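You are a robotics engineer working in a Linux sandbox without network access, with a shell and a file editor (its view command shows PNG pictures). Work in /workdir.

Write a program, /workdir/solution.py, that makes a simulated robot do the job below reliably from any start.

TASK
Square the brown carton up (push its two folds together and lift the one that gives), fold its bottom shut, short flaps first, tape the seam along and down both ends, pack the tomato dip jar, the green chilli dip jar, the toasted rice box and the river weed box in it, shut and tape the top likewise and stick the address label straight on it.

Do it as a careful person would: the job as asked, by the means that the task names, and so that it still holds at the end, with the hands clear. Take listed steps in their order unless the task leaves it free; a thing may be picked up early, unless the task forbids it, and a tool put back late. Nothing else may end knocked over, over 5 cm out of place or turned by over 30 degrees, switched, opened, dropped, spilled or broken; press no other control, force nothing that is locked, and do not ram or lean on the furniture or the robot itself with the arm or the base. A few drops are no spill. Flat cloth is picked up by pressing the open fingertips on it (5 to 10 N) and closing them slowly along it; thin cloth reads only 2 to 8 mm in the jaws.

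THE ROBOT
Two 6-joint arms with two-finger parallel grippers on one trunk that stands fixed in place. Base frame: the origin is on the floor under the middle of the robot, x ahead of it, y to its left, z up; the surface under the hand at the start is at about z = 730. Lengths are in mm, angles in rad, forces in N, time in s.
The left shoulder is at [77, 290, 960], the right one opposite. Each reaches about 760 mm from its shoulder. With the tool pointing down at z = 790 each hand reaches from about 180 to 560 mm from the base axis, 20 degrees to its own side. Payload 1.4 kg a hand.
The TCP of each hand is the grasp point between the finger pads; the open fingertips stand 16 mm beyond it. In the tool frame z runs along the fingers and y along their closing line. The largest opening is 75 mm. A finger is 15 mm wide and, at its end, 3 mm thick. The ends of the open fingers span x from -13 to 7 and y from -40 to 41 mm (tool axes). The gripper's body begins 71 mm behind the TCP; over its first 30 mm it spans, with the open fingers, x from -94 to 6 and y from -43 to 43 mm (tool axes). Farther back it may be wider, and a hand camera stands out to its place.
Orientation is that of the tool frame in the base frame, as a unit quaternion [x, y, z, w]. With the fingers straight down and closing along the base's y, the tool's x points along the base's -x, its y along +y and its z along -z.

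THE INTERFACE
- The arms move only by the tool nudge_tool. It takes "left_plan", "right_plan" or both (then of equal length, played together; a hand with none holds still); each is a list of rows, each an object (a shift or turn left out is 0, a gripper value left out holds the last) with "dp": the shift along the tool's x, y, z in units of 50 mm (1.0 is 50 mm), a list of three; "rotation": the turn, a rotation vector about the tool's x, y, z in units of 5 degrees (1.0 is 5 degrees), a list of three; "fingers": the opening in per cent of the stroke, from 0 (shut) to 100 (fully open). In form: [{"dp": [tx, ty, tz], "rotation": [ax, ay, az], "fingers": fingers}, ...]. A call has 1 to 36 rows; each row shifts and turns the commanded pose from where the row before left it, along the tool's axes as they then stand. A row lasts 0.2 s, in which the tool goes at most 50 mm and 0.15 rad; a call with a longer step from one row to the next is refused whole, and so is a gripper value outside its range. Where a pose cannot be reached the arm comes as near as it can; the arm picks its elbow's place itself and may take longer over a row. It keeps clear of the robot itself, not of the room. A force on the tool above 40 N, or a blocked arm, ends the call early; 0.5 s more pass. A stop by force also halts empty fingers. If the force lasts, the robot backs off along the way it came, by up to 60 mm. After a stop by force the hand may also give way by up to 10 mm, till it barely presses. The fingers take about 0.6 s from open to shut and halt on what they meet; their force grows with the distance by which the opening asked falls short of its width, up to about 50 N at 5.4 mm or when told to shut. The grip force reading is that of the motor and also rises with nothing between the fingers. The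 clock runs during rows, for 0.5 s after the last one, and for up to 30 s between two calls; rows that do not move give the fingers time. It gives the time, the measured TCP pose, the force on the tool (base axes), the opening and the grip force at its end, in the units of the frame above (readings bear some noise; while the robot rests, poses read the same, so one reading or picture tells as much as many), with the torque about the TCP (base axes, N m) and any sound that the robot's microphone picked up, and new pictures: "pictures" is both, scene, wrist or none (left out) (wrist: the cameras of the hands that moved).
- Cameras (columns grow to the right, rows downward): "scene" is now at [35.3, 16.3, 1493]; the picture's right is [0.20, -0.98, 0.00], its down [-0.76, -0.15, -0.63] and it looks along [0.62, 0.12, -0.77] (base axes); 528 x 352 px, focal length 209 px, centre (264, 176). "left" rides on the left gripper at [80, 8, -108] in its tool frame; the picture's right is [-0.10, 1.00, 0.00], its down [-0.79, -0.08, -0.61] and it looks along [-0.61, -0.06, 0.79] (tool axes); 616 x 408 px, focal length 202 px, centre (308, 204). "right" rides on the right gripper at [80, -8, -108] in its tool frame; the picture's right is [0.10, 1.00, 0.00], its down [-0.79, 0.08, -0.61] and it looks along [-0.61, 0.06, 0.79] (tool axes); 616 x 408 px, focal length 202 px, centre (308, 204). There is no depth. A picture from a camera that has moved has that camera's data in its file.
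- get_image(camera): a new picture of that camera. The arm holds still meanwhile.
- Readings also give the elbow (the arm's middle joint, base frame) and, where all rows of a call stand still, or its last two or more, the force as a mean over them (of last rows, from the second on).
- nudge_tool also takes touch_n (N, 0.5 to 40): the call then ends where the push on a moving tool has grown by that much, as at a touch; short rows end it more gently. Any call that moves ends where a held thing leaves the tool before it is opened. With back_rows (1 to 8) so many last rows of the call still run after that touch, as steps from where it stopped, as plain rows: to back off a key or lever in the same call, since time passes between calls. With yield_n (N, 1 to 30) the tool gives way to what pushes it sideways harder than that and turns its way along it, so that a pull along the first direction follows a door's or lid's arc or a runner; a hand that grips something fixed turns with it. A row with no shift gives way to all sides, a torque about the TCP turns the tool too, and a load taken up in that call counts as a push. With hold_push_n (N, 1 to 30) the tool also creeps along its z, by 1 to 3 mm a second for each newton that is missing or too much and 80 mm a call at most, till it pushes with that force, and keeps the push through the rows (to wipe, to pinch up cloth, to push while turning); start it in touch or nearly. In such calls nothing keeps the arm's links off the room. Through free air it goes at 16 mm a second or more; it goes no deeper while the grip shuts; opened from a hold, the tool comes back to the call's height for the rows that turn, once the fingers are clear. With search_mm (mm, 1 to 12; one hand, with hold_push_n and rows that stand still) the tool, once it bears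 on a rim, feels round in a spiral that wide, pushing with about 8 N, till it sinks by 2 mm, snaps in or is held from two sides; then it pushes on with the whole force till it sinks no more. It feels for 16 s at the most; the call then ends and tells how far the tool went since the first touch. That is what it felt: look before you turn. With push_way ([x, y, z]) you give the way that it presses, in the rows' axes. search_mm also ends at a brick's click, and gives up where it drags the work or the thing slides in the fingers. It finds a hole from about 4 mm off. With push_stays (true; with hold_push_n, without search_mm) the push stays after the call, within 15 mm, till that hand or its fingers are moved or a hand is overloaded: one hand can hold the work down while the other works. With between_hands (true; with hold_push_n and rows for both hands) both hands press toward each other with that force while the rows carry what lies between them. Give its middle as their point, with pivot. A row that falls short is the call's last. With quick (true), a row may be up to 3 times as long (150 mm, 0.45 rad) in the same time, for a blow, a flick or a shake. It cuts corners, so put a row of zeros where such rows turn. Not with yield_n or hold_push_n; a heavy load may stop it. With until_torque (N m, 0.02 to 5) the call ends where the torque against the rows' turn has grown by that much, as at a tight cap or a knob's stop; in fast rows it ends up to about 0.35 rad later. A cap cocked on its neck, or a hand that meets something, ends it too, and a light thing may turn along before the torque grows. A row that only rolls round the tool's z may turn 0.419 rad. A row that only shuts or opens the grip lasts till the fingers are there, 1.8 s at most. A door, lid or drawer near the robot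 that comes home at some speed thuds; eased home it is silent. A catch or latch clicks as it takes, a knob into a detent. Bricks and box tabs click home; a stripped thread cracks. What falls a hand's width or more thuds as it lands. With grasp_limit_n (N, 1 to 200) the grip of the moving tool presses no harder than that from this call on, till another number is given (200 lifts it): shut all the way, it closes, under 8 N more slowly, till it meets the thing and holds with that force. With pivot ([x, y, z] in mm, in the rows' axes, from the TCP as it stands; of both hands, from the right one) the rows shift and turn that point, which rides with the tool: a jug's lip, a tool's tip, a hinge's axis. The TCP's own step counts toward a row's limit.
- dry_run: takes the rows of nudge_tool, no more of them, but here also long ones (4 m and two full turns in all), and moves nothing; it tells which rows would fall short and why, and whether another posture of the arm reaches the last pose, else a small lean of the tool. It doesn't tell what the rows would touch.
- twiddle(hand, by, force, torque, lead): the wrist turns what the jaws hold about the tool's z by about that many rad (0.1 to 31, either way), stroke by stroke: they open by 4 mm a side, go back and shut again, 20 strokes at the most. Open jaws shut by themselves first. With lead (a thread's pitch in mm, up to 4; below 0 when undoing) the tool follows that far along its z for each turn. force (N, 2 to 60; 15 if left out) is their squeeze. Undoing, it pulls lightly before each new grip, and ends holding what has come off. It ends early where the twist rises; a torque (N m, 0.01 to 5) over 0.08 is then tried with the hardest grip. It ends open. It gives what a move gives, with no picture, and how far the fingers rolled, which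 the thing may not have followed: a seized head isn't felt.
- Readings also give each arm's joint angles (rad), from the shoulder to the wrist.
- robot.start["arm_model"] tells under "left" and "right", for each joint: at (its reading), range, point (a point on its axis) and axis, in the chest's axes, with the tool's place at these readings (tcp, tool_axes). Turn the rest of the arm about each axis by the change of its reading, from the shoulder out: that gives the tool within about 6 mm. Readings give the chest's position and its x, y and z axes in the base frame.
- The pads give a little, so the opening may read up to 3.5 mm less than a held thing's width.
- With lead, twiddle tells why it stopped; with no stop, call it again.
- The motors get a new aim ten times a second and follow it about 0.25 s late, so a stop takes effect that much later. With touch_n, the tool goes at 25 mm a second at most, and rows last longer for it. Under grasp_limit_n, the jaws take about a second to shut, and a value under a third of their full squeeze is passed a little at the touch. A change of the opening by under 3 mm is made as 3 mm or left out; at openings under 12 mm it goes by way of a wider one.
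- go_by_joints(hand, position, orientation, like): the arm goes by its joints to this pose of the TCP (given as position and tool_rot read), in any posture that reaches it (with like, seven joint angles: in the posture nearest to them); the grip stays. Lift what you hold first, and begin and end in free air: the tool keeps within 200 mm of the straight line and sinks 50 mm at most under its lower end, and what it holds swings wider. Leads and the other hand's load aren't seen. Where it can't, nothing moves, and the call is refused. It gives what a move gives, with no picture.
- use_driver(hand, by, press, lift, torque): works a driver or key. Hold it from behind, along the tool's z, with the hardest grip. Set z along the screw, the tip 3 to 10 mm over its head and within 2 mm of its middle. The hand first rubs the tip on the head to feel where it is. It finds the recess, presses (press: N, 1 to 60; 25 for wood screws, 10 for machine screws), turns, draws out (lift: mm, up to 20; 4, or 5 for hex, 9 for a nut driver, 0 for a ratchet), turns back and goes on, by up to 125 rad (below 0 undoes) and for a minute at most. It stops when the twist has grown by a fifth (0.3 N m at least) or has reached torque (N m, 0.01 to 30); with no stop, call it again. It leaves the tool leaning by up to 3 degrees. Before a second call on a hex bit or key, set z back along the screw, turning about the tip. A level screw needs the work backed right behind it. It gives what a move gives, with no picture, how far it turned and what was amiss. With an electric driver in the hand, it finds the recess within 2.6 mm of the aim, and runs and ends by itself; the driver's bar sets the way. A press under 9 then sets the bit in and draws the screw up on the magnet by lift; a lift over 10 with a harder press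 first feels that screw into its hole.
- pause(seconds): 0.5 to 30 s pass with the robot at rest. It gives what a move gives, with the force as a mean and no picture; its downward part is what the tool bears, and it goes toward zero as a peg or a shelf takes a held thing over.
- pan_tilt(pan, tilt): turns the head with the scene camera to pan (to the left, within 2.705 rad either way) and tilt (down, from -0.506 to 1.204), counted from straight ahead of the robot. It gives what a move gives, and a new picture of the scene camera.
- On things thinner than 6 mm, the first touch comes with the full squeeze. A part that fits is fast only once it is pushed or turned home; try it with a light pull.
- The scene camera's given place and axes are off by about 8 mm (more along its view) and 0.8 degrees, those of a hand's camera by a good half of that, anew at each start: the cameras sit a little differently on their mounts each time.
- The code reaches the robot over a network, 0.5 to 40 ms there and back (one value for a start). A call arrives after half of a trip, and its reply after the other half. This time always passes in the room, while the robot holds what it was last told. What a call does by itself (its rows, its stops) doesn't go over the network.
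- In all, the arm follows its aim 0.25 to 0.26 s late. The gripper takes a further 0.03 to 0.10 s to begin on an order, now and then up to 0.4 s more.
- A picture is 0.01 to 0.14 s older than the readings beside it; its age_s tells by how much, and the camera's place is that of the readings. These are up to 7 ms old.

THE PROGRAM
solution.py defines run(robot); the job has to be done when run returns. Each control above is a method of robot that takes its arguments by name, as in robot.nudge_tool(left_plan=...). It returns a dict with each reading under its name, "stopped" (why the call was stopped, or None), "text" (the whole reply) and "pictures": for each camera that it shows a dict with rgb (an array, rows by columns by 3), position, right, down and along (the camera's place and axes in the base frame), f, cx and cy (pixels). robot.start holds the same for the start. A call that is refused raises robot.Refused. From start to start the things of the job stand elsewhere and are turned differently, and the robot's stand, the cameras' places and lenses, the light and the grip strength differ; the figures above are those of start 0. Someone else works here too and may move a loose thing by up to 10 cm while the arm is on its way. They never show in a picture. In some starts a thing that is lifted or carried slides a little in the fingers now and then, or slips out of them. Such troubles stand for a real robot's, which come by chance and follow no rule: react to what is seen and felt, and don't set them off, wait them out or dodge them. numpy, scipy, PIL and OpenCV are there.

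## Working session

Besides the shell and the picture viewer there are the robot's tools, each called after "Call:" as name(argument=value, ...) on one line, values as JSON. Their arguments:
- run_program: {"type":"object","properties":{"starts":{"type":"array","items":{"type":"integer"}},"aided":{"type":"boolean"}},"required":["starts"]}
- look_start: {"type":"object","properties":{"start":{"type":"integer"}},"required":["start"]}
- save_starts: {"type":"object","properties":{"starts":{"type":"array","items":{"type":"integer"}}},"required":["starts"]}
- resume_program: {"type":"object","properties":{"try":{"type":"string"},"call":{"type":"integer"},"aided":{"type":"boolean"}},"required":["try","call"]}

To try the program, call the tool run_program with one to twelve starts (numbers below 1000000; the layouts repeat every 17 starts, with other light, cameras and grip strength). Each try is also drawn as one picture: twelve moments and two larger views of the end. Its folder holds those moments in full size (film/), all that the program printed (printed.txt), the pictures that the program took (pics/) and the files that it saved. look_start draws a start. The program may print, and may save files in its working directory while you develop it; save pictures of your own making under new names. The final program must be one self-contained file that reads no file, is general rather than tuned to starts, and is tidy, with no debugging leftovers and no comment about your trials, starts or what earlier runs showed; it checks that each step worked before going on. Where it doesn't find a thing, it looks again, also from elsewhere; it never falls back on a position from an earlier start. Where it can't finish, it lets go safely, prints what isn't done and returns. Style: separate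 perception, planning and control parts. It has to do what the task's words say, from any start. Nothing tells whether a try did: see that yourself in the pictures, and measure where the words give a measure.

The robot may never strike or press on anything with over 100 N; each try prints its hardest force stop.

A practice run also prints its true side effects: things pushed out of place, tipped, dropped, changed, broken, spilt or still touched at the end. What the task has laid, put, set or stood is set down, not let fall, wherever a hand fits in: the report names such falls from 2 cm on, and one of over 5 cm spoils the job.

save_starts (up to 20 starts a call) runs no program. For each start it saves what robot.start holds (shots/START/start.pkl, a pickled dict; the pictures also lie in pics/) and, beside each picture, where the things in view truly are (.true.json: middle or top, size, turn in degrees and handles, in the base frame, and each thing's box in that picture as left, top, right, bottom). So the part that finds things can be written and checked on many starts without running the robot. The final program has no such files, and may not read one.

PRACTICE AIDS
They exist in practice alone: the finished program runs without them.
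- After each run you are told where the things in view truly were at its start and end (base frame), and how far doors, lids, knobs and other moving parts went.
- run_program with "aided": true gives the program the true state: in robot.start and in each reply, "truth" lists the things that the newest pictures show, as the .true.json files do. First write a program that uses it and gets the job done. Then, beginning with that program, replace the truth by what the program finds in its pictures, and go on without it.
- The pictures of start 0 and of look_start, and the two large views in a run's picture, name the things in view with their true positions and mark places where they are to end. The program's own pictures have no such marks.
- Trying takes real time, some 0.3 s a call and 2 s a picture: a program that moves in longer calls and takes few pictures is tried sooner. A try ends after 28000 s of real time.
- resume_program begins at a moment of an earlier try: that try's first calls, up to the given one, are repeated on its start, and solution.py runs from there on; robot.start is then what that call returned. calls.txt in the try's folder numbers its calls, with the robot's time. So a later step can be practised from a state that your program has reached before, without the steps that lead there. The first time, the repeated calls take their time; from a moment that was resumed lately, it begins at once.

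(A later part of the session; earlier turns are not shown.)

```bash
cd /workdir && cat src/62_closing.py src/36_closing.py; sed -n 215,250p src/60_job.py
```

```text
    # ---------------------------------------------------------------- folding an end shut

    def fold_flaps(self, end):
        """Fold the short flaps in, then crease the long ones over them.

        The right flap is bent so far that it stays down. The left one is held down till a long flap covers it."""
        near, far = Carton.long_walls(end)
        self.keep_in_place(end)
        if self.carton.flaps[far, end] < 20 or self.carton.flaps["left", end] < 66:
            self.fold_short_flaps(far, end)
        self.crease_flap(far, end)
        self.crease_flap(near, end)

    def fold_short_flaps(self, far, end):
        plan = self.plan
        self.crease_flap("left", end)
        self.crease_flap("right", end)
        hold = self.take_flap(far, end, plan.flap_turn)
        if self.carton.flaps["right", end] < 72:
            self.leave_flap(self.push_flap("right", end, plan.OVERBENT, (52, 44)))
        fold = self.push_flap("left", end, plan.HELD_DOWN, (-30, -38))
        self.turn_flap(hold, far, end, plan.TUCKED)
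        self.leave_flap(fold, 85)
        self.park(self.right)
        self.turn_flap(hold, far, end, plan.TURNED)
        self.let_flap_go(hold, far, end, Carton.rest_after(plan.TURNED))

    def crease_flap(self, wall, end):
        """Crease a flap till it stays bent."""
        key = (wall, end)

        def plan(carton):
            arm, touch = chosen = self.plan.crease(*key)
            return chosen, lambda carton: {arm: Go(touch.pose(carton.flap(*key), self.plan.HOVER * Z), 0)}

        for least in (44, 34, 34, 34, 34):
            if self.carton.flaps[key] > least:
                return
            carton, (arm, touch) = self.approach("carton", plan, spread=Carton.LOOSE)
            if carton.flaps[key] < -9:
                self.right_flap(*key)
            elif carton.flaps[key] <= least:
                self.weigh_down(arm, touch, *key)
                self.locate(self.carton, arm, spread=Carton.LOOSE)
        raise Trouble(f"the {wall} flap could not be creased")

    def weigh_down(self, arm, touch, wall, end):
        """Take a flap down by its edge. A push from straight above neither slides the carton nor shears it."""
        carton, key = self.carton, (wall, end)
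        start, rest, full = carton.flaps[key], Carton.rest_after(self.plan.CREASED), carton.wall(wall)[1] / 26

        def along_arc(angles, weights):
            return [Go(touch.pose(carton.flap(*key, angle)), push=-weight * Z, at=touch.tip) for angle, weight in zip(angles, weights)]

        angles = np.linspace(start, self.plan.CREASED, 10)
        way = along_arc(angles, full * np.interp(angles - start, (0, 30), (1 if start < 10 else 0.35, 1)))
        self.move(arm, [touch.pose(carton.flap(*key)), way[0]], speed=50)
        for first in (1, 4, 7):
            self.move(arm, way[first:first + 3], speed=14)
            _, out, inward = carton.flap(*key, 0).local(arm.pose(touch.tip))
            if not 52 < np.hypot(out, inward) < 95:
                raise Trouble(f"the fingers came off the {wall} flap")
            self.world.put(carton.folded({key: max(start, Carton.rest_after(np.degrees(np.arctan2(inward, out))))}))
        angles = np.linspace(self.plan.CREASED, rest, 5)[1:]
        self.move(arm, [*along_arc(angles, (angles - rest) / 14), touch.pose(carton.flap(*key, rest), 30 * Z)], speed=70)

    def push_flap(self, wall, end, target, alongs):
        """Push a creased flap further with the right hand, while the left one holds the carton and bears that push."""
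        key, arm, holder = (wall, end), self.right, self.left

        def plan(carton):
            fold = self.plan.fold(*key, target, alongs)
            return fold, lambda carton: {arm: Go(fold.pose(carton, carton.flaps[key], 15), 0)}

        start, fold = self.approach("carton", plan, spread=Carton.LOOSE)
        angle, held, extra = start.flaps[key], holder.pose.p, 0.0
        self.move(arm, fold.pose(start, angle), speed=60)
        for _ in range(20):
            goal = min(angle + (13 if angle < 100 else 10), target + 5)
            pose, way = fold.pose(self.carton, goal), start.flap(*key, (angle + 2 * goal) / 3).R[:, 2]
            push = way * np.clip(Carton.bending_force(goal, start.flaps[key]) + extra, 0, 12)
            self.bear({arm: Go(pose, push=push),
                       holder: Go(push=-push * (1, 1, 0) - 3.5 * Z, at=holder.goal.local(pose.p) / 2)}, speed=25)
            carton = start.at(start.pose.moved((holder.pose.p - held) * (1, 1, 0)))
            angle = carton.pushed_to(*key, arm.pose)
            self.world.put(carton.folded({key: angle}))
            extra += 0.3 * np.radians(goal - angle) * 60 / arm.lead_of(way, FINGERTIP)
            if angle > target - 1.5:
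                return fold
        raise Trouble(f"the {wall} flap did not go down")

    def leave_flap(self, fold, rest=None):
        """Let a pushed flap come back to where it rests, and lift the fingers off it."""
        key, carton = (fold.wall, fold.end), self.carton
        rest = rest or Carton.rest_after(carton.flaps[key])
        way = [Go(fold.pose(carton, angle), push=0 * Z) for angle in np.linspace(carton.flaps[key], rest, 4)]
        self.move_all({self.right: way + [fold.pose(carton, rest, 40)], self.left: Go(push=-3.5 * Z, at=0 * Z)}, speed=80)
        self.world.put(carton.folded({key: rest}))

    def take_flap(self, wall, end, choice):
        """Grip a flap with the hold that a choice gives for it."""
        def plan(carton):
            hold = choice(wall, end)
            return hold, lambda carton: {hold.arm: Go(hold.hover(carton.flap(wall, end)), hold.opening)}

        carton, hold = self.approach("carton", plan, spread=Carton.LOOSE)
        self.move(hold.arm, carton.flap(wall, end) * hold.pose, speed=80)
        self.grip_card(hold)
        return hold

    def right_flap(self, wall, end):
        """Bend back a flap that leans outward."""
        hold = self.take_flap(wall, end, self.plan.righting)
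        self.turn_flap(hold, wall, end, self.plan.RIGHTED)
        self.let_flap_go(hold, wall, end, 0)
        self.locate(self.carton, hold.arm, spread=Carton.LOOSE)

    def turn_flap(self, hold, wall, end, angle, weight=4.5):
        """Turn a gripped flap about its hinge, with some weight on it to keep the carton in place."""
        carton, now = self.carton, self.carton.gripped_at(wall, end, hold.arm.goal)
        grip = carton.flap(wall, end, now).inverse() * hold.arm.goal
        self.move(hold.arm, [Go(carton.flap(wall, end, step) * grip, push=-weight * Z, at=0 * Z)
                             for step in np.linspace(now, angle, 5)[1:]], speed=40, spin=0.22)
        self.world.put(carton.folded({(wall, end): angle}))

    def let_flap_go(self, hold, wall, end, rest):
        self.turn_flap(hold, wall, end, rest, 0.0)
        self.release(Hold(hold.arm, hold.pose, 24, hold.way_in))

    def shut_flaps(self, stroke):
        """Press both long flaps down with the left hand's open fingers, and keep them down."""
        end = stroke.end

        def plan(carton):
            touch = self.plan.shutting(stroke)
            return touch, lambda carton: {self.left: Go(touch.pose(carton.seam(end), 75 * Z), 75)}

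        carton, touch = self.approach("carton", plan, spread=Carton.LOOSE)
        arm, seam, opening = self.left, carton.seam(end), 75
        for _ in range(16):
            height = seam.local(arm.pose(touch.tip))[2]
            if height < 9:
                self.bear({arm: Go(touch.pose(seam), 24, self.plan.holding(0 * Z), touch.tip)}, speed=70)
                self.world.put(carton.folded({(wall, end): 90 for wall in Carton.HINGE}))
                return touch
            opening = min(opening, np.interp(height, (4, 14, 24, 32, 38), (24, 32, 46, 60, 75)))
            push = arm.push + 0.9 * arm.error(touch.tip)
            self.move(arm, Go(touch.pose(seam, (height - 14) * Z), opening, push * min(1, 10.5 / norm(push)), touch.tip), speed=70)
        raise Trouble("the long flaps did not go down")


class Fold:
    """Shut fingertips on the face of a short flap, at some place along its hinge."""
    TIP = FINGER[:4].mean(0)

    def __init__(self, wall, end, along, R):
        self.wall, self.end, self.along, self.R = wall, end, along, R

    def pose(self, carton, angle, gap=0):
        """The tool's pose with the flap at an angle."""
        flap = carton.flap(self.wall, self.end, angle)
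        depth = (apply(np.swapaxes(self.R, -1, -2), flap.R[:, 2]) @ (FINGER[:4] - self.TIP).T).max(-1)
        place = np.broadcast_arrays(self.along, np.interp(angle, (90, 135), (55, 64)), -Carton.CARD / 2 - depth - gap)
        return tip_pose(flap(np.stack(place, -1)), self.R, self.TIP)


class ClosingPlanner(Planner):
    """Plans the folding and the taping of the carton's upper end."""
    RIGHTED, CREASED, HELD_DOWN, OVERBENT, TUCKED, TURNED = 20.0, 92.0, 97.0, 146.0, 48.0, 69.0
    HOVER = 15.0

    def leftward(self, wall, end):
        """The sign of the way to the left along a long flap."""
        carton = self.world["carton"]
        return -np.sign(carton.flap(wall, end).R[:, 0] @ carton.pose.R[:, 0])

    def flap_aims(self, arm, wall, end, alongs):
        """Places along a flap, which count away from the robot or to the right, with tool turns and their costs."""
        carton = self.world["carton"]
        along, pitch, swing, roll = grid(alongs, range(-6, 61, 6), range(-36, 37, 6), range(-120, 121, 15))
        flap, away = carton.flap(wall, end, 0), carton.flap(Carton.long_walls(end)[0], end, 0).R[:, 2]
        R = down(heading(flap.p - arm.model.chain.base), pitch) @ rx(swing) @ rz(roll)
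        cost = 0.5 * (1 + R[:, 2, 2]) + np.abs(roll) / 900 + np.abs(along - alongs[0]) / 100
        return np.sign(flap.R[:, 0] @ (away + carton.pose.R[:, 0])) * along, R, cost

    def bent_demand(self, arm, wall, end, angle, poses):
        """A hand's fingers may touch a flap at an angle, and nothing else. Short flaps give way under a long one."""
        covered = {(short, end): 135 for short in ("left", "right") if wall in Carton.long_walls(end)}
        carton = self.world["carton"].folded({(wall, end): angle, **covered})
        panels = {key: panel.placed(carton.pose) for key, panel in carton.panels().items()}
        other = self.other(arm)
        space = self.space(arm, 0, skip=[carton.name], other=other.balls() if other.busy else None)
        space.near = [panels.pop((wall, end))]
        space.solids += panels.values()
        return Demand(space, [poses], 10, 0.2)

    def crease(self, wall, end):
        """A hand, and the flat end of its fingertips across the edge of a flap, which they take down by weight alone."""
        carton, options = self.world["carton"], []
        inward = carton.flap(wall, end, 0).R[:, 2]
        long = ((self.right, (30, 50, 70, 85)), (self.left, (0, -30, -50, -70)))
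        for arm, alongs in long if wall in Carton.long_walls(end) else ((self.right, (0, 12, 24, 36)),):
            along, R, cost = self.flap_aims(arm, wall, end, alongs)
            cost += 4 * (R[:, :, 1] @ inward) ** 2 + 6 * R[:, 2, 0] ** 2
            touch = Touch(np.column_stack([along, 0 * along + Carton.FLAP, 0 * along - Carton.CARD / 2]), R, Fold.TIP)
            angles = np.linspace(carton.flaps[wall, end], self.CREASED, 4)
            demands = [self.bent_demand(arm, wall, end, angle, touch.pose(carton.flap(wall, end, angle), height * Z))
                       for angle, height in zip(angles, (self.HOVER + 3, 0, 0, 0))]
            options += [(score, arm, Touch(touch.point[row], R[row], touch.tip)) for row, score in ranked(demands, cost)]
        return best_of(options, f"crease the {wall} flap")

    def fold(self, wall, end, target, alongs):
        """How the right hand pushes a creased flap further. If it is to hold it, it leaves room for turning the far flap."""
        carton, far = self.world["carton"], Carton.long_walls(end)[1]
        along, R, cost = self.flap_aims(self.right, wall, end, alongs)
        folds = Fold(wall, end, along, R)
        demands = [self.bent_demand(self.right, wall, end, angle, folds.pose(carton, angle))
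                   for angle in np.linspace(carton.flaps[wall, end], target, 5)]
        for angle in (20, self.TUCKED) * (target == self.HELD_DOWN):
            turned = carton.folded({(far, end): angle})
            space = Space(self.right.model, 0, [turned.panels()[far, end].placed(carton.pose)],
                          other=self.left.balls([turned.flap(far, end) * self.left.holds[1].pose]))
            demands.append(Demand(space, [folds.pose(carton, target)], 10, 0.2))
        row = choose(f"fold the {wall} flap", demands, cost)
        return Fold(wall, end, along[row], R[row])

    def righting(self, wall, end):
        """A hold on a flap that leans outward, by which to bend it back."""
        carton, options = self.world["carton"], []
        along, slant, flip = grid((-40, -20, 0, 20, 40), range(-70, 71, 10), (0, 180))
        grips = self.flap_grips(along, slant, flip, 58)
        way = [carton.flap(wall, end, angle) * grips for angle in (None, 0, self.RIGHTED)]
        for arm in (self.left, self.right):
            space = self.space(arm, 24, skip=[carton.name], other=None)
            space.solids += [panel.placed(carton.pose) for key, panel in carton.panels().items() if key != (wall, end)]
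            demands = [Demand(self.space(arm, 40, other=None), [way[0].backed(65), way[0]], 6, 0.15),
                       Demand(space, way + [way[1].backed(65)], 10, 0.15)]
            options += [(score, Hold(arm, grips[row], 40, 65)) for row, score in ranked(demands, np.abs(along) / 200 + np.abs(slant) / 500)]
        return best_of(options, f"bend the {wall} flap back")[0]

    def flap_turn(self, wall, end):
        """The left hand's hold on the left end of a long flap, by which it turns the flap down."""
        carton = self.world["carton"].folded({("left", end): 60})
        slant, flip = grid(range(60, 91, 5), (0, 180))
        grips = self.flap_grips(self.leftward(wall, end) * 91, -self.leftward(wall, end) * slant, flip, 47)
        way = [carton.flap(wall, end, angle) * grips for angle in (None, 42, self.TURNED)]
        demands = [Demand(self.space(self.left, 30, put=[carton], other=None), [way[0].backed(55), way[0]], 6, 0.15),
                   Demand(self.space(self.left, 20, skip=[carton.name], other=None), way + [way[1].backed(55)], 10, 0.15)]
        return Hold(self.left, grips[choose("turn a long flap down", demands, np.abs(slant - 85) / 60)], 30, 55)
        hands = self.take_folds(Folds.hook, Folds.HOOK)
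        foot = hands.tips()[0]
        for shear in np.linspace(self.carton.shear, 88, 4)[1:]:
            self.bear(hands.legs(foot, Folds.hook(shear), 3.5 * X - Z, -3.5 * X - 1.5 * Z), speed=80)
        self.bear(hands.legs(foot, Folds.hook(92), -Z, -2.5 * X - 8 * Z), speed=80)
        self.world.put(self.carton.folded(shear=92))
        self.move(self.left, [hands.leg(-1, place, 0 * Z) for place in Planner.FOLD_WAYS[-1][-2:]])
        self.park(self.left)
        for shear in (105, 120, 133):
            self.bear({self.right: hands.leg(1, Folds.hook(shear), -X - 7 * Z)}, speed=80)
        self.rig.call("pause", seconds=4)
        self.bear({self.right: hands.leg(1, Folds.hook(125) + (0, 3), 0 * Z)}, speed=80)
        self.move(self.right, [hands.leg(1, Folds.hook(shear) + (0, 140 - shear)) for shear in (115, 90)], speed=60)
        self.see_shear(90, 70, 50)
        if self.carton.shear < 80:
            raise Trouble("the carton did not stay square")

    def see_shear(self, *shears):
        """Take the hands away and see how far the carton stays open, the likeliest shear being named first."""
        self.world.put(self.carton.folded(shear=shears[0]))
        self.park(self.left, self.right)
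        self.eyes.find_carton_among([self.carton.folded(shear=shear) for shear in shears])
        self.locate(self.carton, self.left, spread=Carton.LOOSE)

    def set_up(self, end):
        """Stand the carton at the work place with an end up."""
        for _ in range(6):
            upward = self.carton.pose.R[2, 1] * Carton.ENDS[end]
            if upward > 0.7:
                self.clear_work_place(self.place)
                return self.bring_to_place(end, self.place, (14, 0.1))
            if upward < -0.7:
                self.tip_over()
            else:
                self.clear(self.plan.work_room(self.place)[:1], self.plan.work_room(self.place))
                if self.plan.upend(self.carton, end, self.place):
```

```bash
cd /workdir && for f in runs/1{17,18,19,2}*_start*/log.txt; do grep -q 'left the tool' $f || continue; awk -v f=$f '/DROP/{d=NR} /STOP.*left the tool/{ if (NR-d>6 || d==0) {print f, prev2; print "    ", prev; print "    ", $0; n=1; c=0; k=0} } n&&/^\[[0-9]+\]      [LR]/&&c<1{print "    ",$0;c++} n&&/heard/{print "    ",$0} n&&/AMONG|TRUE \[\(/{print "    ",$0; n=0} {prev2=prev; prev=$0}' $f | cut -c1-210; done 2>&1 | grep -v 'commanded pose is now' | head -120
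```

```text
runs/122_start36/log.txt [96]      L [495. 211. 778.] lag[ 0. -0. -2.] w42.7
     [97]      L [488. 212. 793.] lag[ 6. -1. 15.] w42.7
     [98]      L [465. 250. 804.] lag[0. 0. 0.] w0.0
     [113] find ['left'] green  [480. 228. 730.] yaw 0 | moved [-15.  17.  -0.] | TRUE [([488.0, 226.0, 763.0], -168.0, 0)]
runs/122_start39/log.txt [1073]      R [ 555. -506.  740.] lag[0. 0. 4.] w22.0
     [1074]      R [ 554. -505.  761.] lag[ 1. -1.  9.] w22.0
     [1075]      R [ 547. -460.  799.] lag[0. 0. 0.] w0.0
     [1087] find ['right'] tape g [ 569. -470.  730.] yaw 21 | moved [-4.  2.  0.] | TRUE [([578.0, -470.0, 759.0], 21.0, 0)]
runs/122_start40/log.txt [327]      R [ 501. -565.  744.] lag[-0.  1. -3.] w21.8
     [328]      R [ 504. -565.  773.] lag[-2. -1.  2.] w21.8
     [329]      R [ 616. -484.  916.] lag[0. 0. 0.] w0.0
runs/122_start42/log.txt [539]      L [471. 184. 775.] lag[-1. -1.  1.] w42.7
     [540]      L [465. 186. 792.] lag[ 5. -1. 13.] w42.7
     [541]      L [408.  75. 835.] lag[0. 0. 0.] w0.0
     [553] find ['left'] tomato [463. 186. 730.] yaw -1 | moved [-7.  3.  0.] | TRUE [([465.0, 185.0, 763.0], -73.0, 0)]
runs/122_start42/log.txt [621]      R [335.  96. 781.] lag[ 0. -0. -2.] w42.6
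     [622]      R [332.  91. 796.] lag[ 3.  6. 15.] w42.6
     [623]      R [353.  61. 900.] lag[0. 0. 0.] w0.0
     [624]    >> heard: thud
     [636] find ['right'] None | moved None | TRUE [([206.0, -107.0, 71.0], -50.0, 97)]
runs/122_start43/log.txt [559]      L [578. 144. 778.] lag[-0.  1.  1.] w42.9
     [560]      L [568. 148. 789.] lag[10. -4. 19.] w42.9
     [561]      L [472.  73. 838.] lag[0. 0. 0.] w18.6
     [574] find ['left'] green  [564. 158. 730.] yaw -27 | moved [-3. -0. -0.] | TRUE [([569.0, 159.0, 763.0], 77.0, 0)]
runs/122_start47/log.txt [645]      R [ 403. -284.  780.] lag[-0. -1. -1.] w42.9
     [646]      R [ 399. -285.  804.] lag[4. 2. 6.] w42.9
     [647]      R [ 408. -277.  948.] lag[0. 0. 0.] w0.0
     [648]    >> heard: thud
     [661] find ['right'] None | moved None | TRUE [([-45.0, -211.0, 71.0], -62.0, 97)]
runs/123_start42/log.txt [414]      R [ 525. -532.  759.] lag[ 1. -1. 10.] w21.8
     [414] low way 97 0.5s [ 511 -523   75] [ 474 -487  135] [ 505 -454  201] [ 572 -423  268] [ 596 -362  303] [ 612 -322  326]
     [415]      R [ 522. -507.  836.] lag[0. 0. 0.] w0.0
     [449] find ['right'] tape g [ 554. -483.  730.] yaw 41 | moved [-4. -1.  0.] | TRUE [([558.0, -481.0, 759.0], 41.0, 0)]
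runs/123_start42/log.txt [456] low way 20 0.1s None
     [457]    >> heard: thud
     [457]      R [ 692. -366. 1052.] lag[0. 0. 0.] w0.0
     [472] find ['right'] None | moved None | TRUE [([716.0, -384.0, 779.0], 106.0, 90)]
runs/123_start47/log.txt [564]      L [495. 141. 791.] lag[ 5. -0. 14.] w42.9
     [564] low way 1721 0.7s [500 140  91] [500 140  91] [498 129  91] [496 113  91] [436  84  91] [396  64  91]
     [565]      L [399.  71. 799.] lag[0. 0. 0.] w0.0
     [577] find [] tomato [427.  90. 730.] yaw -31 | moved [-1. -0. -0.] | TRUE [([428.0, 86.0, 763.0], -102.0, 0)]
runs/124_start51/log.txt [90]      R [ 572. -477.  914.] lag[ -3.  -3. -14.] w40.0
     [91]      R [ 571. -479.  908.] lag[-2. -1. -7.] w25.0
     [93]      R [ 545. -494.  941.] lag[0. 0. 0.] w24.5
runs/124_start51/log.txt [95]      R [ 542. -502.  923.] lag[ 3.  8. 18.] w24.5
     [96]      L [235. 431. 985.] lag[0. 1. 1.] w0.0
     [97]      R [ 480. -548.  956.] lag[0. 0. 0.] w22.8
     [104] find [] None | moved None | TRUE [([490.0, -448.0, 817.0], 70.0, 90)]
runs/124_start52/log.txt [189]      L [516.  36. 750.] lag[-2.  2.  0.] w43.0
     [190]      L [514.  35. 769.] lag[ 3.  1. 11.] w44.2
     [191]      L [517.  32. 799.] lag[0. 0. 0.] w18.2
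runs/124_start54/log.txt [98]      R [ 581. -467.  894.] lag[ 1. -3.  0.] w24.5
     [100]      R [ 553. -486.  935.] lag[ 8.  4. 37.] w24.8
     [101]      R [ 408. -581.  988.] lag[0. 0. 0.] w23.6
     [102]    >> heard: thud, thud
     [128] find ['left'] tomato [422.  75. 730.] yaw -0 | moved [-0.  1.  0.] | TRUE [([425.0, 74.0, 763.0], -155.0, 0)]
runs/124_start62/log.txt [216]      R [ 637. -141.  752.] lag[-2. -0. -1.] w48.8
     [217]      R [ 633. -142.  770.] lag[ 4.  1. 12.] w48.8
     [218]      R [ 639. -141.  857.] lag[0. 0. 0.] w28.9
runs/125_start72/log.txt [147]      R [ 685. -181.  769.] lag[ 9.  3. 14.] w47.7 J0.12@2
     [147] low way 3226 0.1s [ 653 -153   67] [549 -83  67] [485   0  67] [440  89  67] [450  97  67] [456 102  67]
     [148]      R [ 608. -113.  791.] lag[0. 0. 0.] w16.8
     [164] AMONG toaste [ 667. -143.  730.] yaw 8 [0. 0. 1.] [-0. -0.  1.] TRUE [([671.0, -140.0, 750.0], 9.0, 0)]
runs/125_start72/log.txt [195]      R [ 673. -135.  756.] lag[-0.  0. -2.] w75.0
     [196]      R [ 672. -135.  752.] lag[1. 0. 2.] w49.8
     [197]      R [ 671. -137.  776.] lag[0. 0. 0.] w18.2
     [213] AMONG toaste [ 679. -140.  730.] yaw 9 [ 0. -0.  1.] [-0.  0.  1.] TRUE [([684.0, -138.0, 750.0], 10.0, 0)]
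runs/125_start72/log.txt [819]      L [476.  53. 749.] lag[-5.  2. -6.] w65.6
     [820]      L [476.  53. 748.] lag[-5.  2. -5.] w42.7
     [821]      L [479.  55. 775.] lag[0. 0. 0.] w0.0
     [837] AMONG green  [437.  12. 757.] yaw 110 [ 0.9  0.3 -0.1] [-0.   1.  -0.1] TRUE [([472.0, 27.0, 756.0], -81.0, 97)]
runs/125_start73/log.txt [628]      R [407.  59. 792.] lag[ 4.  3. 17.] w42.6
     [628] low way 2421 0.1s [406  38 115] [372  26 166] [385  35 208] [412  20 242] [441 -36 255] [455 -74 262]
     [629]      R [397.  25. 837.] lag[0. 0. 0.] w0.0
     [645] AMONG tomato [392.  17. 730.] yaw -31 [0. 0. 1.] [-0. -0.  1.] TRUE [([397.0, 19.0, 763.0], -106.0, 0)]
runs/125_start76/log.txt [70]      L [386.  83. 797.] lag[ 3. -2.  9.] w42.8
     [70] low way 4292 0.2s [407  84  93] [462  93  93] [481 125  93] [482 169  93]
     [71]      L [482. 104. 807.] lag[0. 0. 0.] w0.0
     [87] AMONG tomato [444.  90. 730.] yaw 5 [ 0. -0.  1.] [-0.  0.  1.] TRUE [([443.0, 91.0, 763.0], -77.0, 0)]
runs/125_start76/log.txt [633]      L [478. 154. 793.] lag[ 4. -1. 14.] w42.8
     [633] low way 4254 0.1s [481 148  92] [479 131  92] [438 106  92] [379  77  92]
     [634]      L [387.  83. 801.] lag[0. 0. 0.] w0.0
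     [650] AMONG green  [413.  97. 730.] yaw -0 [-0.  0.  1.] [ 0. -0.  1.] TRUE [([414.0, 98.0, 763.0], 80.0, 0)]
runs/125_start77/log.txt [409]      R [ 504. -548.  769.] lag[ 2. -0.  3.] w21.9
     [409] low way 2416 0.1s [ 517 -548   78] [ 554 -536  139] [ 567 -498  181] [ 573 -452  215] [ 612 -359  279] [ 624 -291  328]
     [410]      R [ 629. -345. 1030.] lag[0. 0. 0.] w0.0
     [426] AMONG None None None TRUE []
runs/125_start79/log.txt [155]      R [ 644. -153.  753.] lag[-2.  2. -2.] w74.8
     [156]      R [ 645. -152.  751.] lag[-3.  1.  0.] w49.4
     [157]      R [ 644. -153.  774.] lag[0. 0. 0.] w33.9
     [173] AMONG toaste [ 649. -151.  730.] yaw 19 [ 0. -0.  1.] [-0.  0.  1.] TRUE [([654.0, -150.0, 750.0], -162.0, 0)]
runs/125_start80/log.txt [146]      L [396.  49. 729.] lag[ 2. -6.  1.] p[ 1. -3. -1.] F[-2.  6.  3.] w0.0 R [ 491. -252.  894.] lag[-43.  71. -11.] p[-1.  3.  0.] F[  4. -16.   6.] w18.5 J0.23@4
     [147]      L [397.  49. 729.] lag[ 2. -6.  1.] p[ 0. -1. -1.] F[-0.  5.  3.] w0.0 R [ 474. -264.  868.] lag[-15.  35.   2.] p[-0.  1. -0.] F[ 4. -6.  2.] w18.5 J0.14@4
     [148]      L [397.  49. 729.] lag[ 0. -0.  0.] w0.0 R [ 470. -274.  841.] lag[0. 0. 0.] w24.4
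     [151]    >> heard: thud
     [270] find ['right'] toaste [ 499. -402.  730.] yaw 176 | moved [-4.  2.  0.] | TRUE [([504.0, -399.0, 750.0], 175.0, 0)]
runs/125_start80/log.txt [470]      R [ 516. -523.  766.] lag[-0. -1.  6.] w21.8
     [470] low way 2440 0.1s [ 518 -520   78] [ 525 -515  133] [ 540 -489  173] [ 557 -445  210] [ 607 -358  275] [ 622 -293  324]
     [471]      R [ 538. -508.  831.] lag[0. 0. 0.] w0.0
     [487] AMONG tape g [ 546. -483.  730.] yaw 57 [-0.  0.  1.] [-0. -0.  1.] TRUE []
runs/126_start84/log.txt [68]      R [334.  71. 794.] lag[ 1.  4. 12.] w42.6
     [68] low way 4211 2.4s [335  69  91] [334  47  91] [ 315 -133   91] [ 288 -393   91] [ 296 -480   91] [ 301 -538   91]
     [69]      R [331. -20. 808.] lag[0. 0. 0.] w0.0
     [71]    >> heard: thud
     [85] AMONG None None None TRUE []
runs/126_start87/log.txt [118]      L [575.  23. 769.] lag[-0. -1.  7.] w44.3
     [118] low way 3637 0.2s [549  23  61] [486  23  61] [437  66  61] [395 131  61] [395 131  61] [395 131  61]
     [119]      L [573.  24. 770.] lag[0. 0. 0.] w21.2
     [135] AMONG river  [583.  37. 730.] yaw 134 [-0. -0.  1.] [ 0. -0.  1.] TRUE [([589.0, 34.0, 747.0], -46.0, 0)]
runs/126_start92/log.txt [861]      R [ 505. -542.  768.] lag[ 1. -3.  5.] w21.8
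     [861] low way 2363 0.3s [ 521 -532   90] [ 554 -483  184] [ 571 -456  236] [ 583 -433  277] [ 608 -356  259] [ 619 -301  250]
     [862]      R [ 624. -354. 1023.] lag[0. 0. 0.] w0.0
     [878] AMONG tape g [ 564. -388.  730.] yaw 43 [0. 0. 1.] [-0.  0.  1.] TRUE []
```

```bash
cd /workdir && cat runs/126_start85/printed.txt | grep -v '^\[' | cut -c1-200; cat src/63_taping.py
```

```text
Trouble with the step 'tape its bottom': dropped on purpose
Trouble with the step 'tape its bottom': the tape gun was not found
Trouble in getting clear: the tape gun was not found
Trouble with the step 'tape its bottom': no way was found to steady the carton
Trouble with the step 'tape its bottom': the roller left its way
Trouble with the step 'tape its bottom': the roller left its way
Trouble with the step 'tape its bottom': the roller left its way
calls 1673

    # ---------------------------------------------------------------- taping

    def take_gun(self, plan):
        """Pick the gun up. The plan gives a hold and anything else, and that is returned."""
        def approach(gun):
            hold, _ = chosen = plan()
            return chosen, lambda gun: {hold.arm: Go(hold.hover(gun.pose), hold.opening)}

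        gun, (hold, rest) = self.approach("tape gun", approach)
        self.pick(gun, hold)
        self.gun_home = self.gun_home or gun.pose
        return rest

    def lay_gun(self, goal):
        self.locate(self.set_down(self.right, goal), self.right)

    def haul_gun(self, touch, goal):
        """Slide the gun by its roll."""
        def hover(gun):
            return {self.right: Go(touch.pose(gun.pose, 30 * Z), 60)}

        gun, _ = self.approach("tape gun", lambda gun: (None, hover))
        self.gun_home = self.gun_home or gun.pose
        self.drag(gun.pose, goal, {self.right: touch}, gun.DRAGGING)
        self.locate(gun.at(goal), self.right)

    def topple_gun(self):
        """Lay the gun flat again if a fall has left it standing on its roll."""
        def plan(gun):
            arm, touch, shifts = chosen = self.plan.toppling(gun)
            return chosen, lambda gun: {arm: Go(touch.pose(gun.pose, shifts[0]), 0)}

        if self.gun.fallen:
            gun, (arm, touch, shifts) = self.approach("tape gun", plan)
            self.move(arm, [touch.pose(gun.pose, shift) for shift in shifts[1:]], speed=40)
            self.move(arm, arm.goal.moved(50 * Z))
            if self.look_round(self.world.put(gun.at(gun.pose.moved(shifts[-1])).upright())).fallen:
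                raise Trouble("the tape gun does not lie flat")

    def ready_gun(self, *holds):
        """Slide and turn the gun, as far as needed, till the right hand can take it with one of some holds."""
        plan = self.plan
        for _ in range(5):
            if any(map(plan.takes_gun, holds)):
                return
            if feasible(plan.gun_turn_for, holds[0]):
                self.lay_gun(self.take_gun(lambda: plan.gun_turn_for(holds[0])))
            elif haul := feasible(plan.gun_haul, self.gun.pose):
                self.haul_gun(*haul)
            elif not self.pull(self.gun):
                break
        raise Trouble("no way was found to reach the tape gun")

    def tape(self, end):
        """Shut the long flaps and tape them: up the right wall, along the seam and down the left wall."""
        plan, right = self.plan, self.right
        self.topple_gun()
        self.keep_in_place(end, plan.taping_place(end, self.place), 0.065)
        stroke = plan.stroke(end)
        self.ready_gun(stroke.hold)
        rest = self.take_gun(lambda: (stroke.hold, self.gun.pose))
        stroke.hold = right.holds[1]
        self.go(right, stroke.poses(self.carton, stroke.waiting)[0])
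        touch = self.shut_flaps(stroke)
        self.go(right, stroke.poses(self.carton, stroke.first)[0])
        self.rig.settle(right)
        self.eyes.check_grip(right)
        self.lead_gun(stroke, touch)
        self.lay_gun(rest)
        self.check_tape(end)

    def check_tape(self, end):
        """See that the long flaps have stayed down, and that the seam and both tails show tape."""
        self.park(self.right)
        untaped = self.carton
        shares = [self.eyes.taped_share("scene", end, 0) if self.eyes.find(untaped.sealed(end)) else 0]
        if shares[0] < 0.5:
            self.world.put(untaped.at(self.carton.pose))
            raise Trouble(f"the {end} did not stay shut")
        seam = self.carton.seam(end)
        for arm, side in ((self.right, -1), (self.left, 1)) * bool(shares[0] > 0.92):
            for q in self.plan.lookouts(arm, seam((108 * side, 0, -30)), 1, (150, 240), 30, 1.2 * side * seam.R[:, 0]):
                self.go(arm, q)
                shares.append(self.eyes.taped_share(arm.name, end, side))
                self.park(arm)
        if shares[0] <= 0.92 or min(shares) < 0.7:
            raise Trouble(f"the tape on the {end} has a gap")

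    def return_gun(self):
        def at_home():
            return self.gun_home is None or np.all(np.less(self.gun.pose.gap(self.gun_home), (25, 0.25)))

        self.topple_gun()
        if at_home():
            return
        touch, goal = (None, self.gun_home) if self.plan.gun_holds(self.gun_home) else self.plan.gun_haul(self.gun_home)
        self.ready_gun(*[hold for hold, _ in self.plan.gun_holds(goal)])
        self.lay_gun(self.take_gun(lambda: self.plan.gun_turn(Pose.stack([goal]))))
        if touch:
            self.haul_gun(touch, self.gun_home)
        if not at_home():
            raise Trouble("the tape gun is not in its place")

    def lead_gun(self, stroke, shutting):
        """The left hand holds the flaps shut till the tape does, and then the carton while its left wall is taped."""
        plan, left = self.plan, self.left
        self.roll(stroke, stroke.first, shutting, plan.HOLDING)
        self.lift_off(left, shutting)
        self.park(left)
        self.roll(stroke, stroke.middle)
        steadying, seam = plan.steadying(stroke), self.carton.seam(stroke.end)
        self.go(left, steadying.pose(seam, 25 * Z), 0)
        self.rig.settle(left, within=2)
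        self.move(left, [steadying.pose(seam), Go(push=-plan.LIGHT * Z, at=steadying.tip)], speed=50)
        self.roll(stroke, stroke.last, steadying, plan.LIGHT)
        self.lift_off(left, steadying)
        self.park(left)
        self.roll(stroke, stroke.leaving)

    def roll(self, stroke, steps, touch=None, least=0):
        """Lead the gun's roller through some steps. The left hand, if it has a touch on the carton, bears the roller's push.

        If the carton gives way to the roller all the same, the rest of the stroke follows it."""
        arm, drag, given = self.right, 0.3, 0 * X
        roller = stroke.hold.pose.local(Gun.ROLLER)
        for step in steps:
            angle, force = step[3:]
            inward, ahead = vec((cos(angle), 0, -sin(angle)), (sin(angle), 0, cos(angle))) @ self.carton.seam(stroke.end).R.T
            if not force:
                self.world.put(self.carton.at(self.carton.pose.moved(given)))
            press = force * (self.plan.veering(self.carton.seam(stroke.end), touch) if angle == 180 and force else inward)
            legs = {arm: Go(stroke.poses(self.carton, [step])[0], push=press + drag * (force > 0) * ahead, at=roller)}
            if touch:
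                legs[self.left] = Go(push=self.plan.holding(press, least), at=touch.tip)
            self.bear(legs, speed=45)
            lag = arm.goal(roller) - arm.pose(roller)
            drag = np.clip(drag + 0.6 * (lag @ ahead) / arm.lead_of(ahead, roller), 0, 2)
            given = inward * (force > 0 and angle != 90) * np.interp(-lag @ inward, (2, 6, 50), (0, 9, 53))
            if norm(lag + given) > 28:
                raise Trouble("the roller left its way")
```

View /workdir/runs/126_start85/film.png

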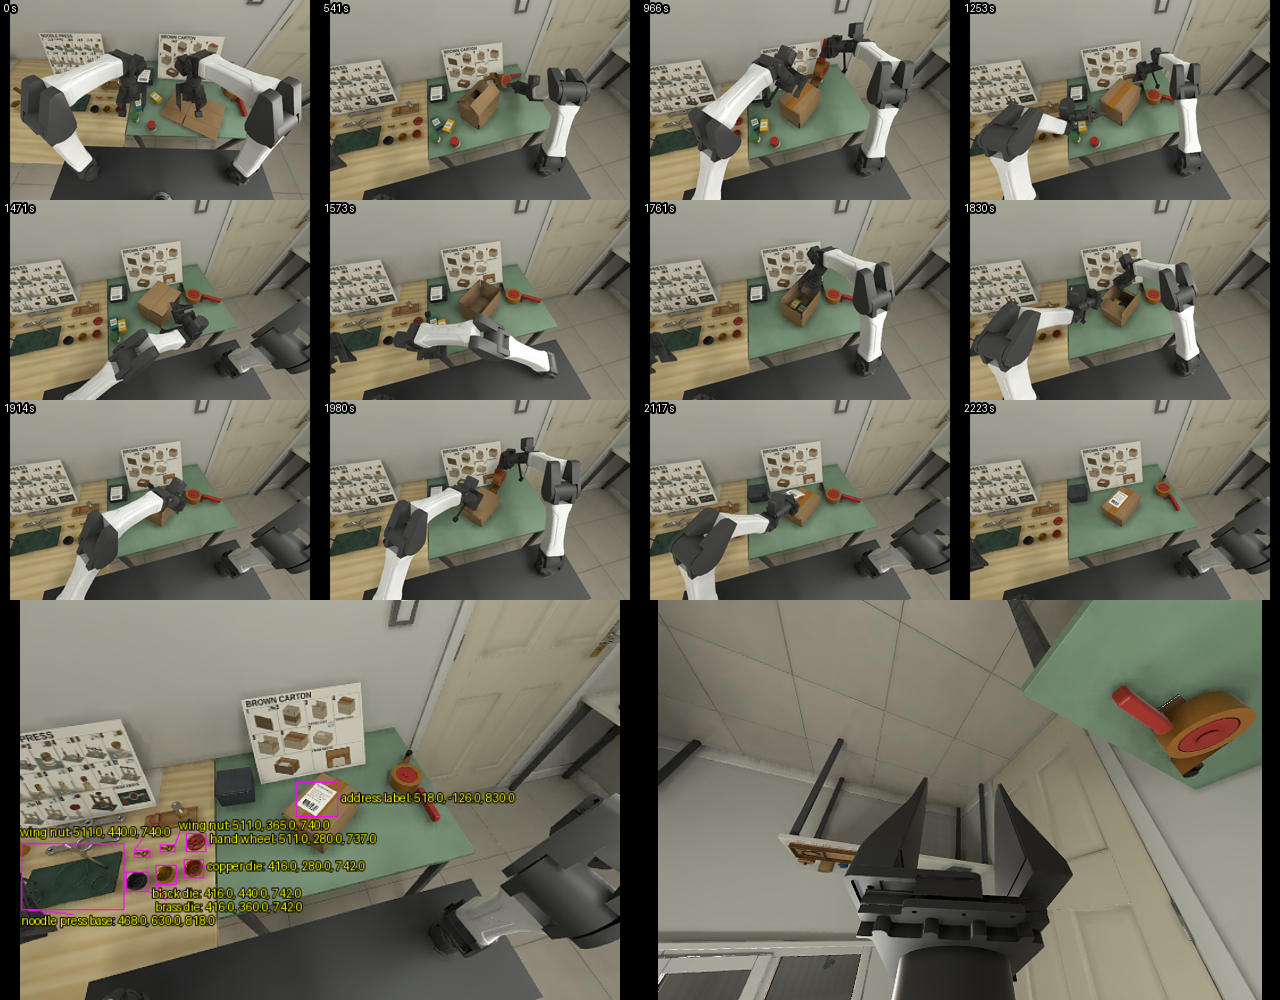

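```bash
cd /workdir && grep -E -B9 'roller left' runs/126_start85/log.txt | cut -c1-250; grep -E -B14 'steady the carton' runs/126_start85/log.txt | cut -c1-250 | head -20; grep -E 'plan (stroke|taping_place|steadying)|find.*carton' runs/126_start85/log.txt | awk -F'[][]' '$2>330 && $2<1000' | cut -c1-220 | head -50
```

```text
[668]      L [468. -58. 904.] lag[14. -0.  1.] p[-3.  1. -8.] F[ 2. -0.  9.] w0.0 J0.11@4 R [343.  94. 977.] lag[ 13. -24.  29.] p[ 4. -2. -1.] F[-2.  2. -5.] w21.8 J0.18@3
[669]    >> right hand out of reach, approached as far as the arm can: row 1 (row 1: the arm would meet the other arm; short by 8.0 mm and 0.035 rad)
[669]      L [469. -57. 904.] lag[14. -1.  1.] p[-3.  1. -8.] F[ 2. -0.  9.] w0.0 J0.12@4 R [337.  96. 972.] lag[ 39. -51.  55.] p[ 4. -2. -1.] F[-2.  2. -4.] w21.8 J0.32@1
[670]      L [470. -55. 903.] lag[12. -3.  2.] p[-1.  1. -5.] F[2. 0. 5.] w0.0 R [335.  93. 965.] lag[ 41. -49.  62.] p[ 2. -1. -0.] F[-1.  2. -4.] w21.8 J0.32@1
[671]      L [473. -57. 902.] lag[ 9. -1.  4.] p[ 0.  0. -2.] F[-2.  1.  1.] w0.0 R [334.  92. 956.] lag[ 43. -49.  70.] w21.8 J0.32@1
[672]      L [472. -57. 903.] lag[ 1.  0. -1.] w0.0
[673]      L [471. -57. 925.] lag[ 2. -0.  7.] w0.0
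[674]      L [235. 433. 988.] lag[ 0. -1. -3.] w0.0
[676]      R [308. 124. 952.] lag[ 43. -48.  84.] w21.8 J0.34@1
[676] !! tape1 Trouble('the roller left its way') tape:3428 lead_gun:3478 roll:3500
--
[786]      L [470. -58. 904.] lag[11. -2.  3.] p[-3.  1. -8.] F[ 2. -2.  8.] w0.0 J0.11@4 R [341.  91. 977.] lag[ 13. -24.  30.] p[ 4. -2. -1.] F[-2.  4. -4.] w21.8 J0.17@1
[787]    >> right hand out of reach, approached as far as the arm can: row 1 (row 1: the arm would meet the other arm; short by 9.0 mm and 0.035 rad)
[787]      L [470. -58. 904.] lag[11. -2.  3.] p[-3.  1. -8.] F[1. 0. 8.] w0.0 J0.11@4 R [336.  93. 971.] lag[ 39. -51.  56.] p[ 4. -2. -0.] F[-2.  4. -4.] w21.8 J0.31@1
[788]      L [470. -58. 902.] lag[11. -2.  5.] p[-1.  1. -5.] F[-0.  0.  6.] w0.0 R [335.  90. 965.] lag[ 41. -48.  63.] p[ 2. -1. -0.] F[-0.  3. -4.] w21.8 J0.31@1
[789]      L [473. -58. 902.] lag[ 9. -2.  5.] p[ 0.  0. -2.] F[ 0. -1.  2.] w0.0 R [333.  89. 956.] lag[ 43. -49.  71.] w21.8 J0.32@1
[790]      L [472. -57. 901.] lag[ 1. -1.  1.] w0.0
[791]      L [469. -57. 921.] lag[ 3. -1. 11.] w0.0
[792]      L [236. 434. 992.] lag[-1. -2. -7.] w0.0
[794]      R [308. 120. 948.] lag[ 42. -46.  88.] w21.8 J0.34@1
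[794] !! tape1 Trouble('the roller left its way') tape:3428 lead_gun:3478 roll:3500
--
[902]    >> heard: rip
[902]      L [471. -59. 905.] lag[11. -0. -0.] p[ -5.   3. -10.] F[ 4. -2.  9.] w0.0 J0.12@4 R [318. 129. 943.] lag[-6. -7. -3.] p[ 7. -4. -1.] F[-2.  5. -5.] w21.8
[903]      L [471. -59. 905.] lag[11. -0. -0.] p[ -5.   3. -10.] F[ 2. -1. 11.] w0.0 J0.12@4 R [320. 124. 926.] lag[-4. -5.  2.] p[ 7. -4. -1.] F[-3.  2. -4.] w21.8
[904]    >> right hand out of reach, approached as far as the arm can: row 9 (row 9: the arm would meet the other arm; short by 6.0 mm and 0.017 rad)
[904]      L [470. -58. 904.] lag[12. -1.  1.] p[-3.  1. -8.] F[ 1. -2.  8.] w0.0 J0.12@4 R [343.  93. 974.] lag[ 14. -26.  31.] p[ 4. -2. -1.] F[-3.  4. -4.] w21.8 J0.18@1
[905]    >> right hand out of reach, approached as far as the arm can: row 1 (row 1: the arm would meet the other arm; short by 8.0 mm and 0.035 rad)
[905]      L [470. -58. 904.] lag[12. -1.  1.] p[-3.  1. -8.] F[ 1. -1.  9.] w0.0 J0.11@4 R [337.  95. 968.] lag[ 39. -54.  57.] p[ 4. -2. -0.] F[-2.  2. -5.] w21.8 J0.32@1
[906]      L [471. -57. 903.] lag[11. -2.  2.] p[-1.  1. -5.] F[1. 0. 7.] w0.0 R [336.  93. 963.] lag[ 40. -51.  63.] p[ 2. -1. -0.] F[-2. -0. -4.] w21.8 J0.33@1
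[907]      L [476. -57. 901.] lag[ 7. -2.  4.] p[ 0.  0. -2.] F[-4.  1.  2.] w0.0 R [334.  91. 951.] lag[ 42. -49.  75.] w21.8 J0.33@1
[907] !! tape1 Trouble('the roller left its way') tape:3428 lead_gun:3475 roll:3500
[525]      L [241. 433. 986.] lag[-5. -1. -1.] w24.1
[527]    >> heard: rip, rip
[527]      R [ 440.  -59. 1120.] lag[-1.  5. -4.] p[-0.  0. -8.] F[-0. -1.  2.] w21.8
[528]    >> heard: rip, rip
[528]      R [ 402.   36. 1098.] lag[-1.  4. -3.] p[-0.  0. -8.] F[-1. -2.  3.] w21.8
[529]    >> heard: rip
[529]      R [ 381.   86. 1077.] lag[-0.  4. -2.] p[-0.  0. -8.] F[-1. -3.  3.] w21.8
[530]    >> heard: rip
[530]      R [ 366.  121. 1059.] lag[ 0.  3. -3.] p[-0.  1. -8.] F[-0. -2.  3.] w21.8
[531]      R [ 366.  123. 1058.] lag[-0.  2. -3.] p[-0.  0. -5.] F[-1. -1. -0.] w21.8
[532]      R [ 366.  123. 1059.] lag[-0.  2. -4.] p[-0.  0. -2.] F[ 0. -2. -2.] w21.8
[533]      R [ 367.  123. 1058.] lag[-1.  4. -4.] w21.8
[534]      R [ 347.  166. 1037.] lag[ 1.  4. -5.] w21.8
[535]      R [342. 181. 983.] lag[ 0.  3. -6.] w21.8
[535] !! tape1 Trouble('no way was found to steady the carton') tape:3428 lead_gun:3471 wrapped:3839 steadying:2174 beside_gun:2153 choose:1410 best_of:1397
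[409] plan stroke 0.1s Stroke(Hold(right <[-62. -16.  27.] x[97. -0. 24.] z[ 24.  -0. -97.]> 55) 74.0)
[470] find ['left'] carton [ 441. -109.  853.] yaw -68 Y[  -2.   -0. -100.] sh 90 Fb=49 Rb=78 Rt=-3 Bb=47 Bt=-7 Lb=79 | moved [-37.  15.  -1.] | TRUE carton [ 444. -107.  854.] yaw -67 Y[   0.    0. -100.] sh 90 Fb=50 Rb
[473] find ['left'] carton [ 441. -107.  853.] yaw -68 Y[  -1.   -1. -100.] sh 90 Fb=49 Rb=78 Bb=47 Bt=-10 Lb=78 | moved [-0.  2.  0.] | TRUE carton [ 444. -107.  854.] yaw -67 Y[   0.    0. -100.] sh 90 Fb=50 Rb=87 Bb=4
[566] find ['right', 'left'] carton [ 441. -108.  853.] yaw -68 Y[  -1.   -0. -100.] sh 90 Fb=89 Rb=90 Bb=88 Bt=-6 Lb=90 | moved [ 1.  0. -0.] | TRUE carton [ 446. -107.  854.] yaw -68 Y[   0.    0. -100.] sh 90 Fb=90 Rb
[577] find [] carton [ 484. -131.  855.] yaw -52 Y[   0.   -1. -100.] sh 90 Fb=86 Rb=90 Bb=82 Bt=-6 Lb=90 | moved [-1. -1.  1.] | TRUE carton [ 490. -129.  854.] yaw -52 Y[  -0.   -0. -100.] sh 90 Fb=90 Rb=90 Bb=90 Lb=90
[577] plan stroke 0.1s Stroke(Hold(right <[-62. -16.  27.] x[94. -0. 34.] z[ 34.  -0. -94.]> 55) 82.0)
[594] find ['left'] carton [ 487. -129.  853.] yaw -52 Y[  -0.   -0. -100.] sh 90 Fb=88 Rb=89 Rt=-3 Bb=87 Bt=-5 Lb=90 | moved [ 4.  2. -2.] | TRUE carton [ 490. -129.  854.] yaw -51 Y[  -0.   -0. -100.] sh 90 Fb=90 Bb=90
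[655] plan steadying 0.4s Touch([ 50. -50.   0.] z[-12. -88. -45.] x[-99.  13.   1.])
[694] plan stroke 0.0s Stroke(Hold(right <[-62. -16.  27.] x[94. -0. 34.] z[ 34.  -0. -94.]> 55) 82.0)
[710] find ['left'] carton [ 486. -131.  854.] yaw -52 Y[   0.   -1. -100.] sh 90 Fb=88 Rb=90 Rt=-5 Bb=87 Bt=-4 Lb=90 | moved [2. 1. 1.] | TRUE carton [ 489. -130.  854.] yaw -52 Y[   0.   -0. -100.] sh 90 Fb=90 Bb=90 Lb
[773] plan steadying 0.4s Touch([ 50. -50.   0.] z[-12. -88. -45.] x[-99.  13.   1.])
[812] plan stroke 0.0s Stroke(Hold(right <[-62. -16.  27.] x[94. -0. 34.] z[ 34.  -0. -94.]> 55) 82.0)
[827] find ['left'] carton [ 487. -130.  853.] yaw -52 Y[  -0.   -1. -100.] sh 90 Fb=55 Rb=78 Rt=-5 Bb=58 Bt=-4 Lb=77 | moved [ 3.  2. -2.] | TRUE carton [ 489. -130.  854.] yaw -52 Y[  -0.    0. -100.] sh 90 Fb=90 Bb=90
[891] plan steadying 0.4s Touch([ 50. -50.   0.] z[-12. -88. -45.] x[-99.  13.   1.])
[933] find ['right', 'left'] carton [ 496. -141.  853.] yaw -48 Y[   0.   -0. -100.] sh 90 Fb=89 Rb=90 Bb=87 Bt=-7 Lb=91 | moved [ 0. -0. -0.] | TRUE carton [ 500. -138.  854.] yaw -48 Y[  -0.   -0. -100.] sh 90 Fb=90 Rb
[945] find [] carton [ 483. -131.  854.] yaw -49 Y[   0.   -2. -100.] sh 90 Fb=85 Ft=3 Rb=90 Bb=82 Bt=-6 Lb=91 | moved [-2. -1.  1.] | TRUE carton [ 489. -130.  854.] yaw -49 Y[  -0.   -0. -100.] sh 90 Fb=90 Rb=90 Bb=90 
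[945] plan stroke 0.0s Stroke(Hold(right <[-62. -16.  27.] x[94. -0. 34.] z[ 34.  -0. -94.]> 55) 74.0)
[965] find ['left'] carton [ 485. -130.  854.] yaw -49 Y[  -0.   -1. -100.] sh 90 Fb=87 Rb=90 Rt=-4 Bb=87 Bt=-3 Lb=91 | moved [ 2.  1. -1.] | TRUE carton [ 489. -130.  854.] yaw -48 Y[  -0.    0. -100.] sh 90 Fb=90 Bb=90
```

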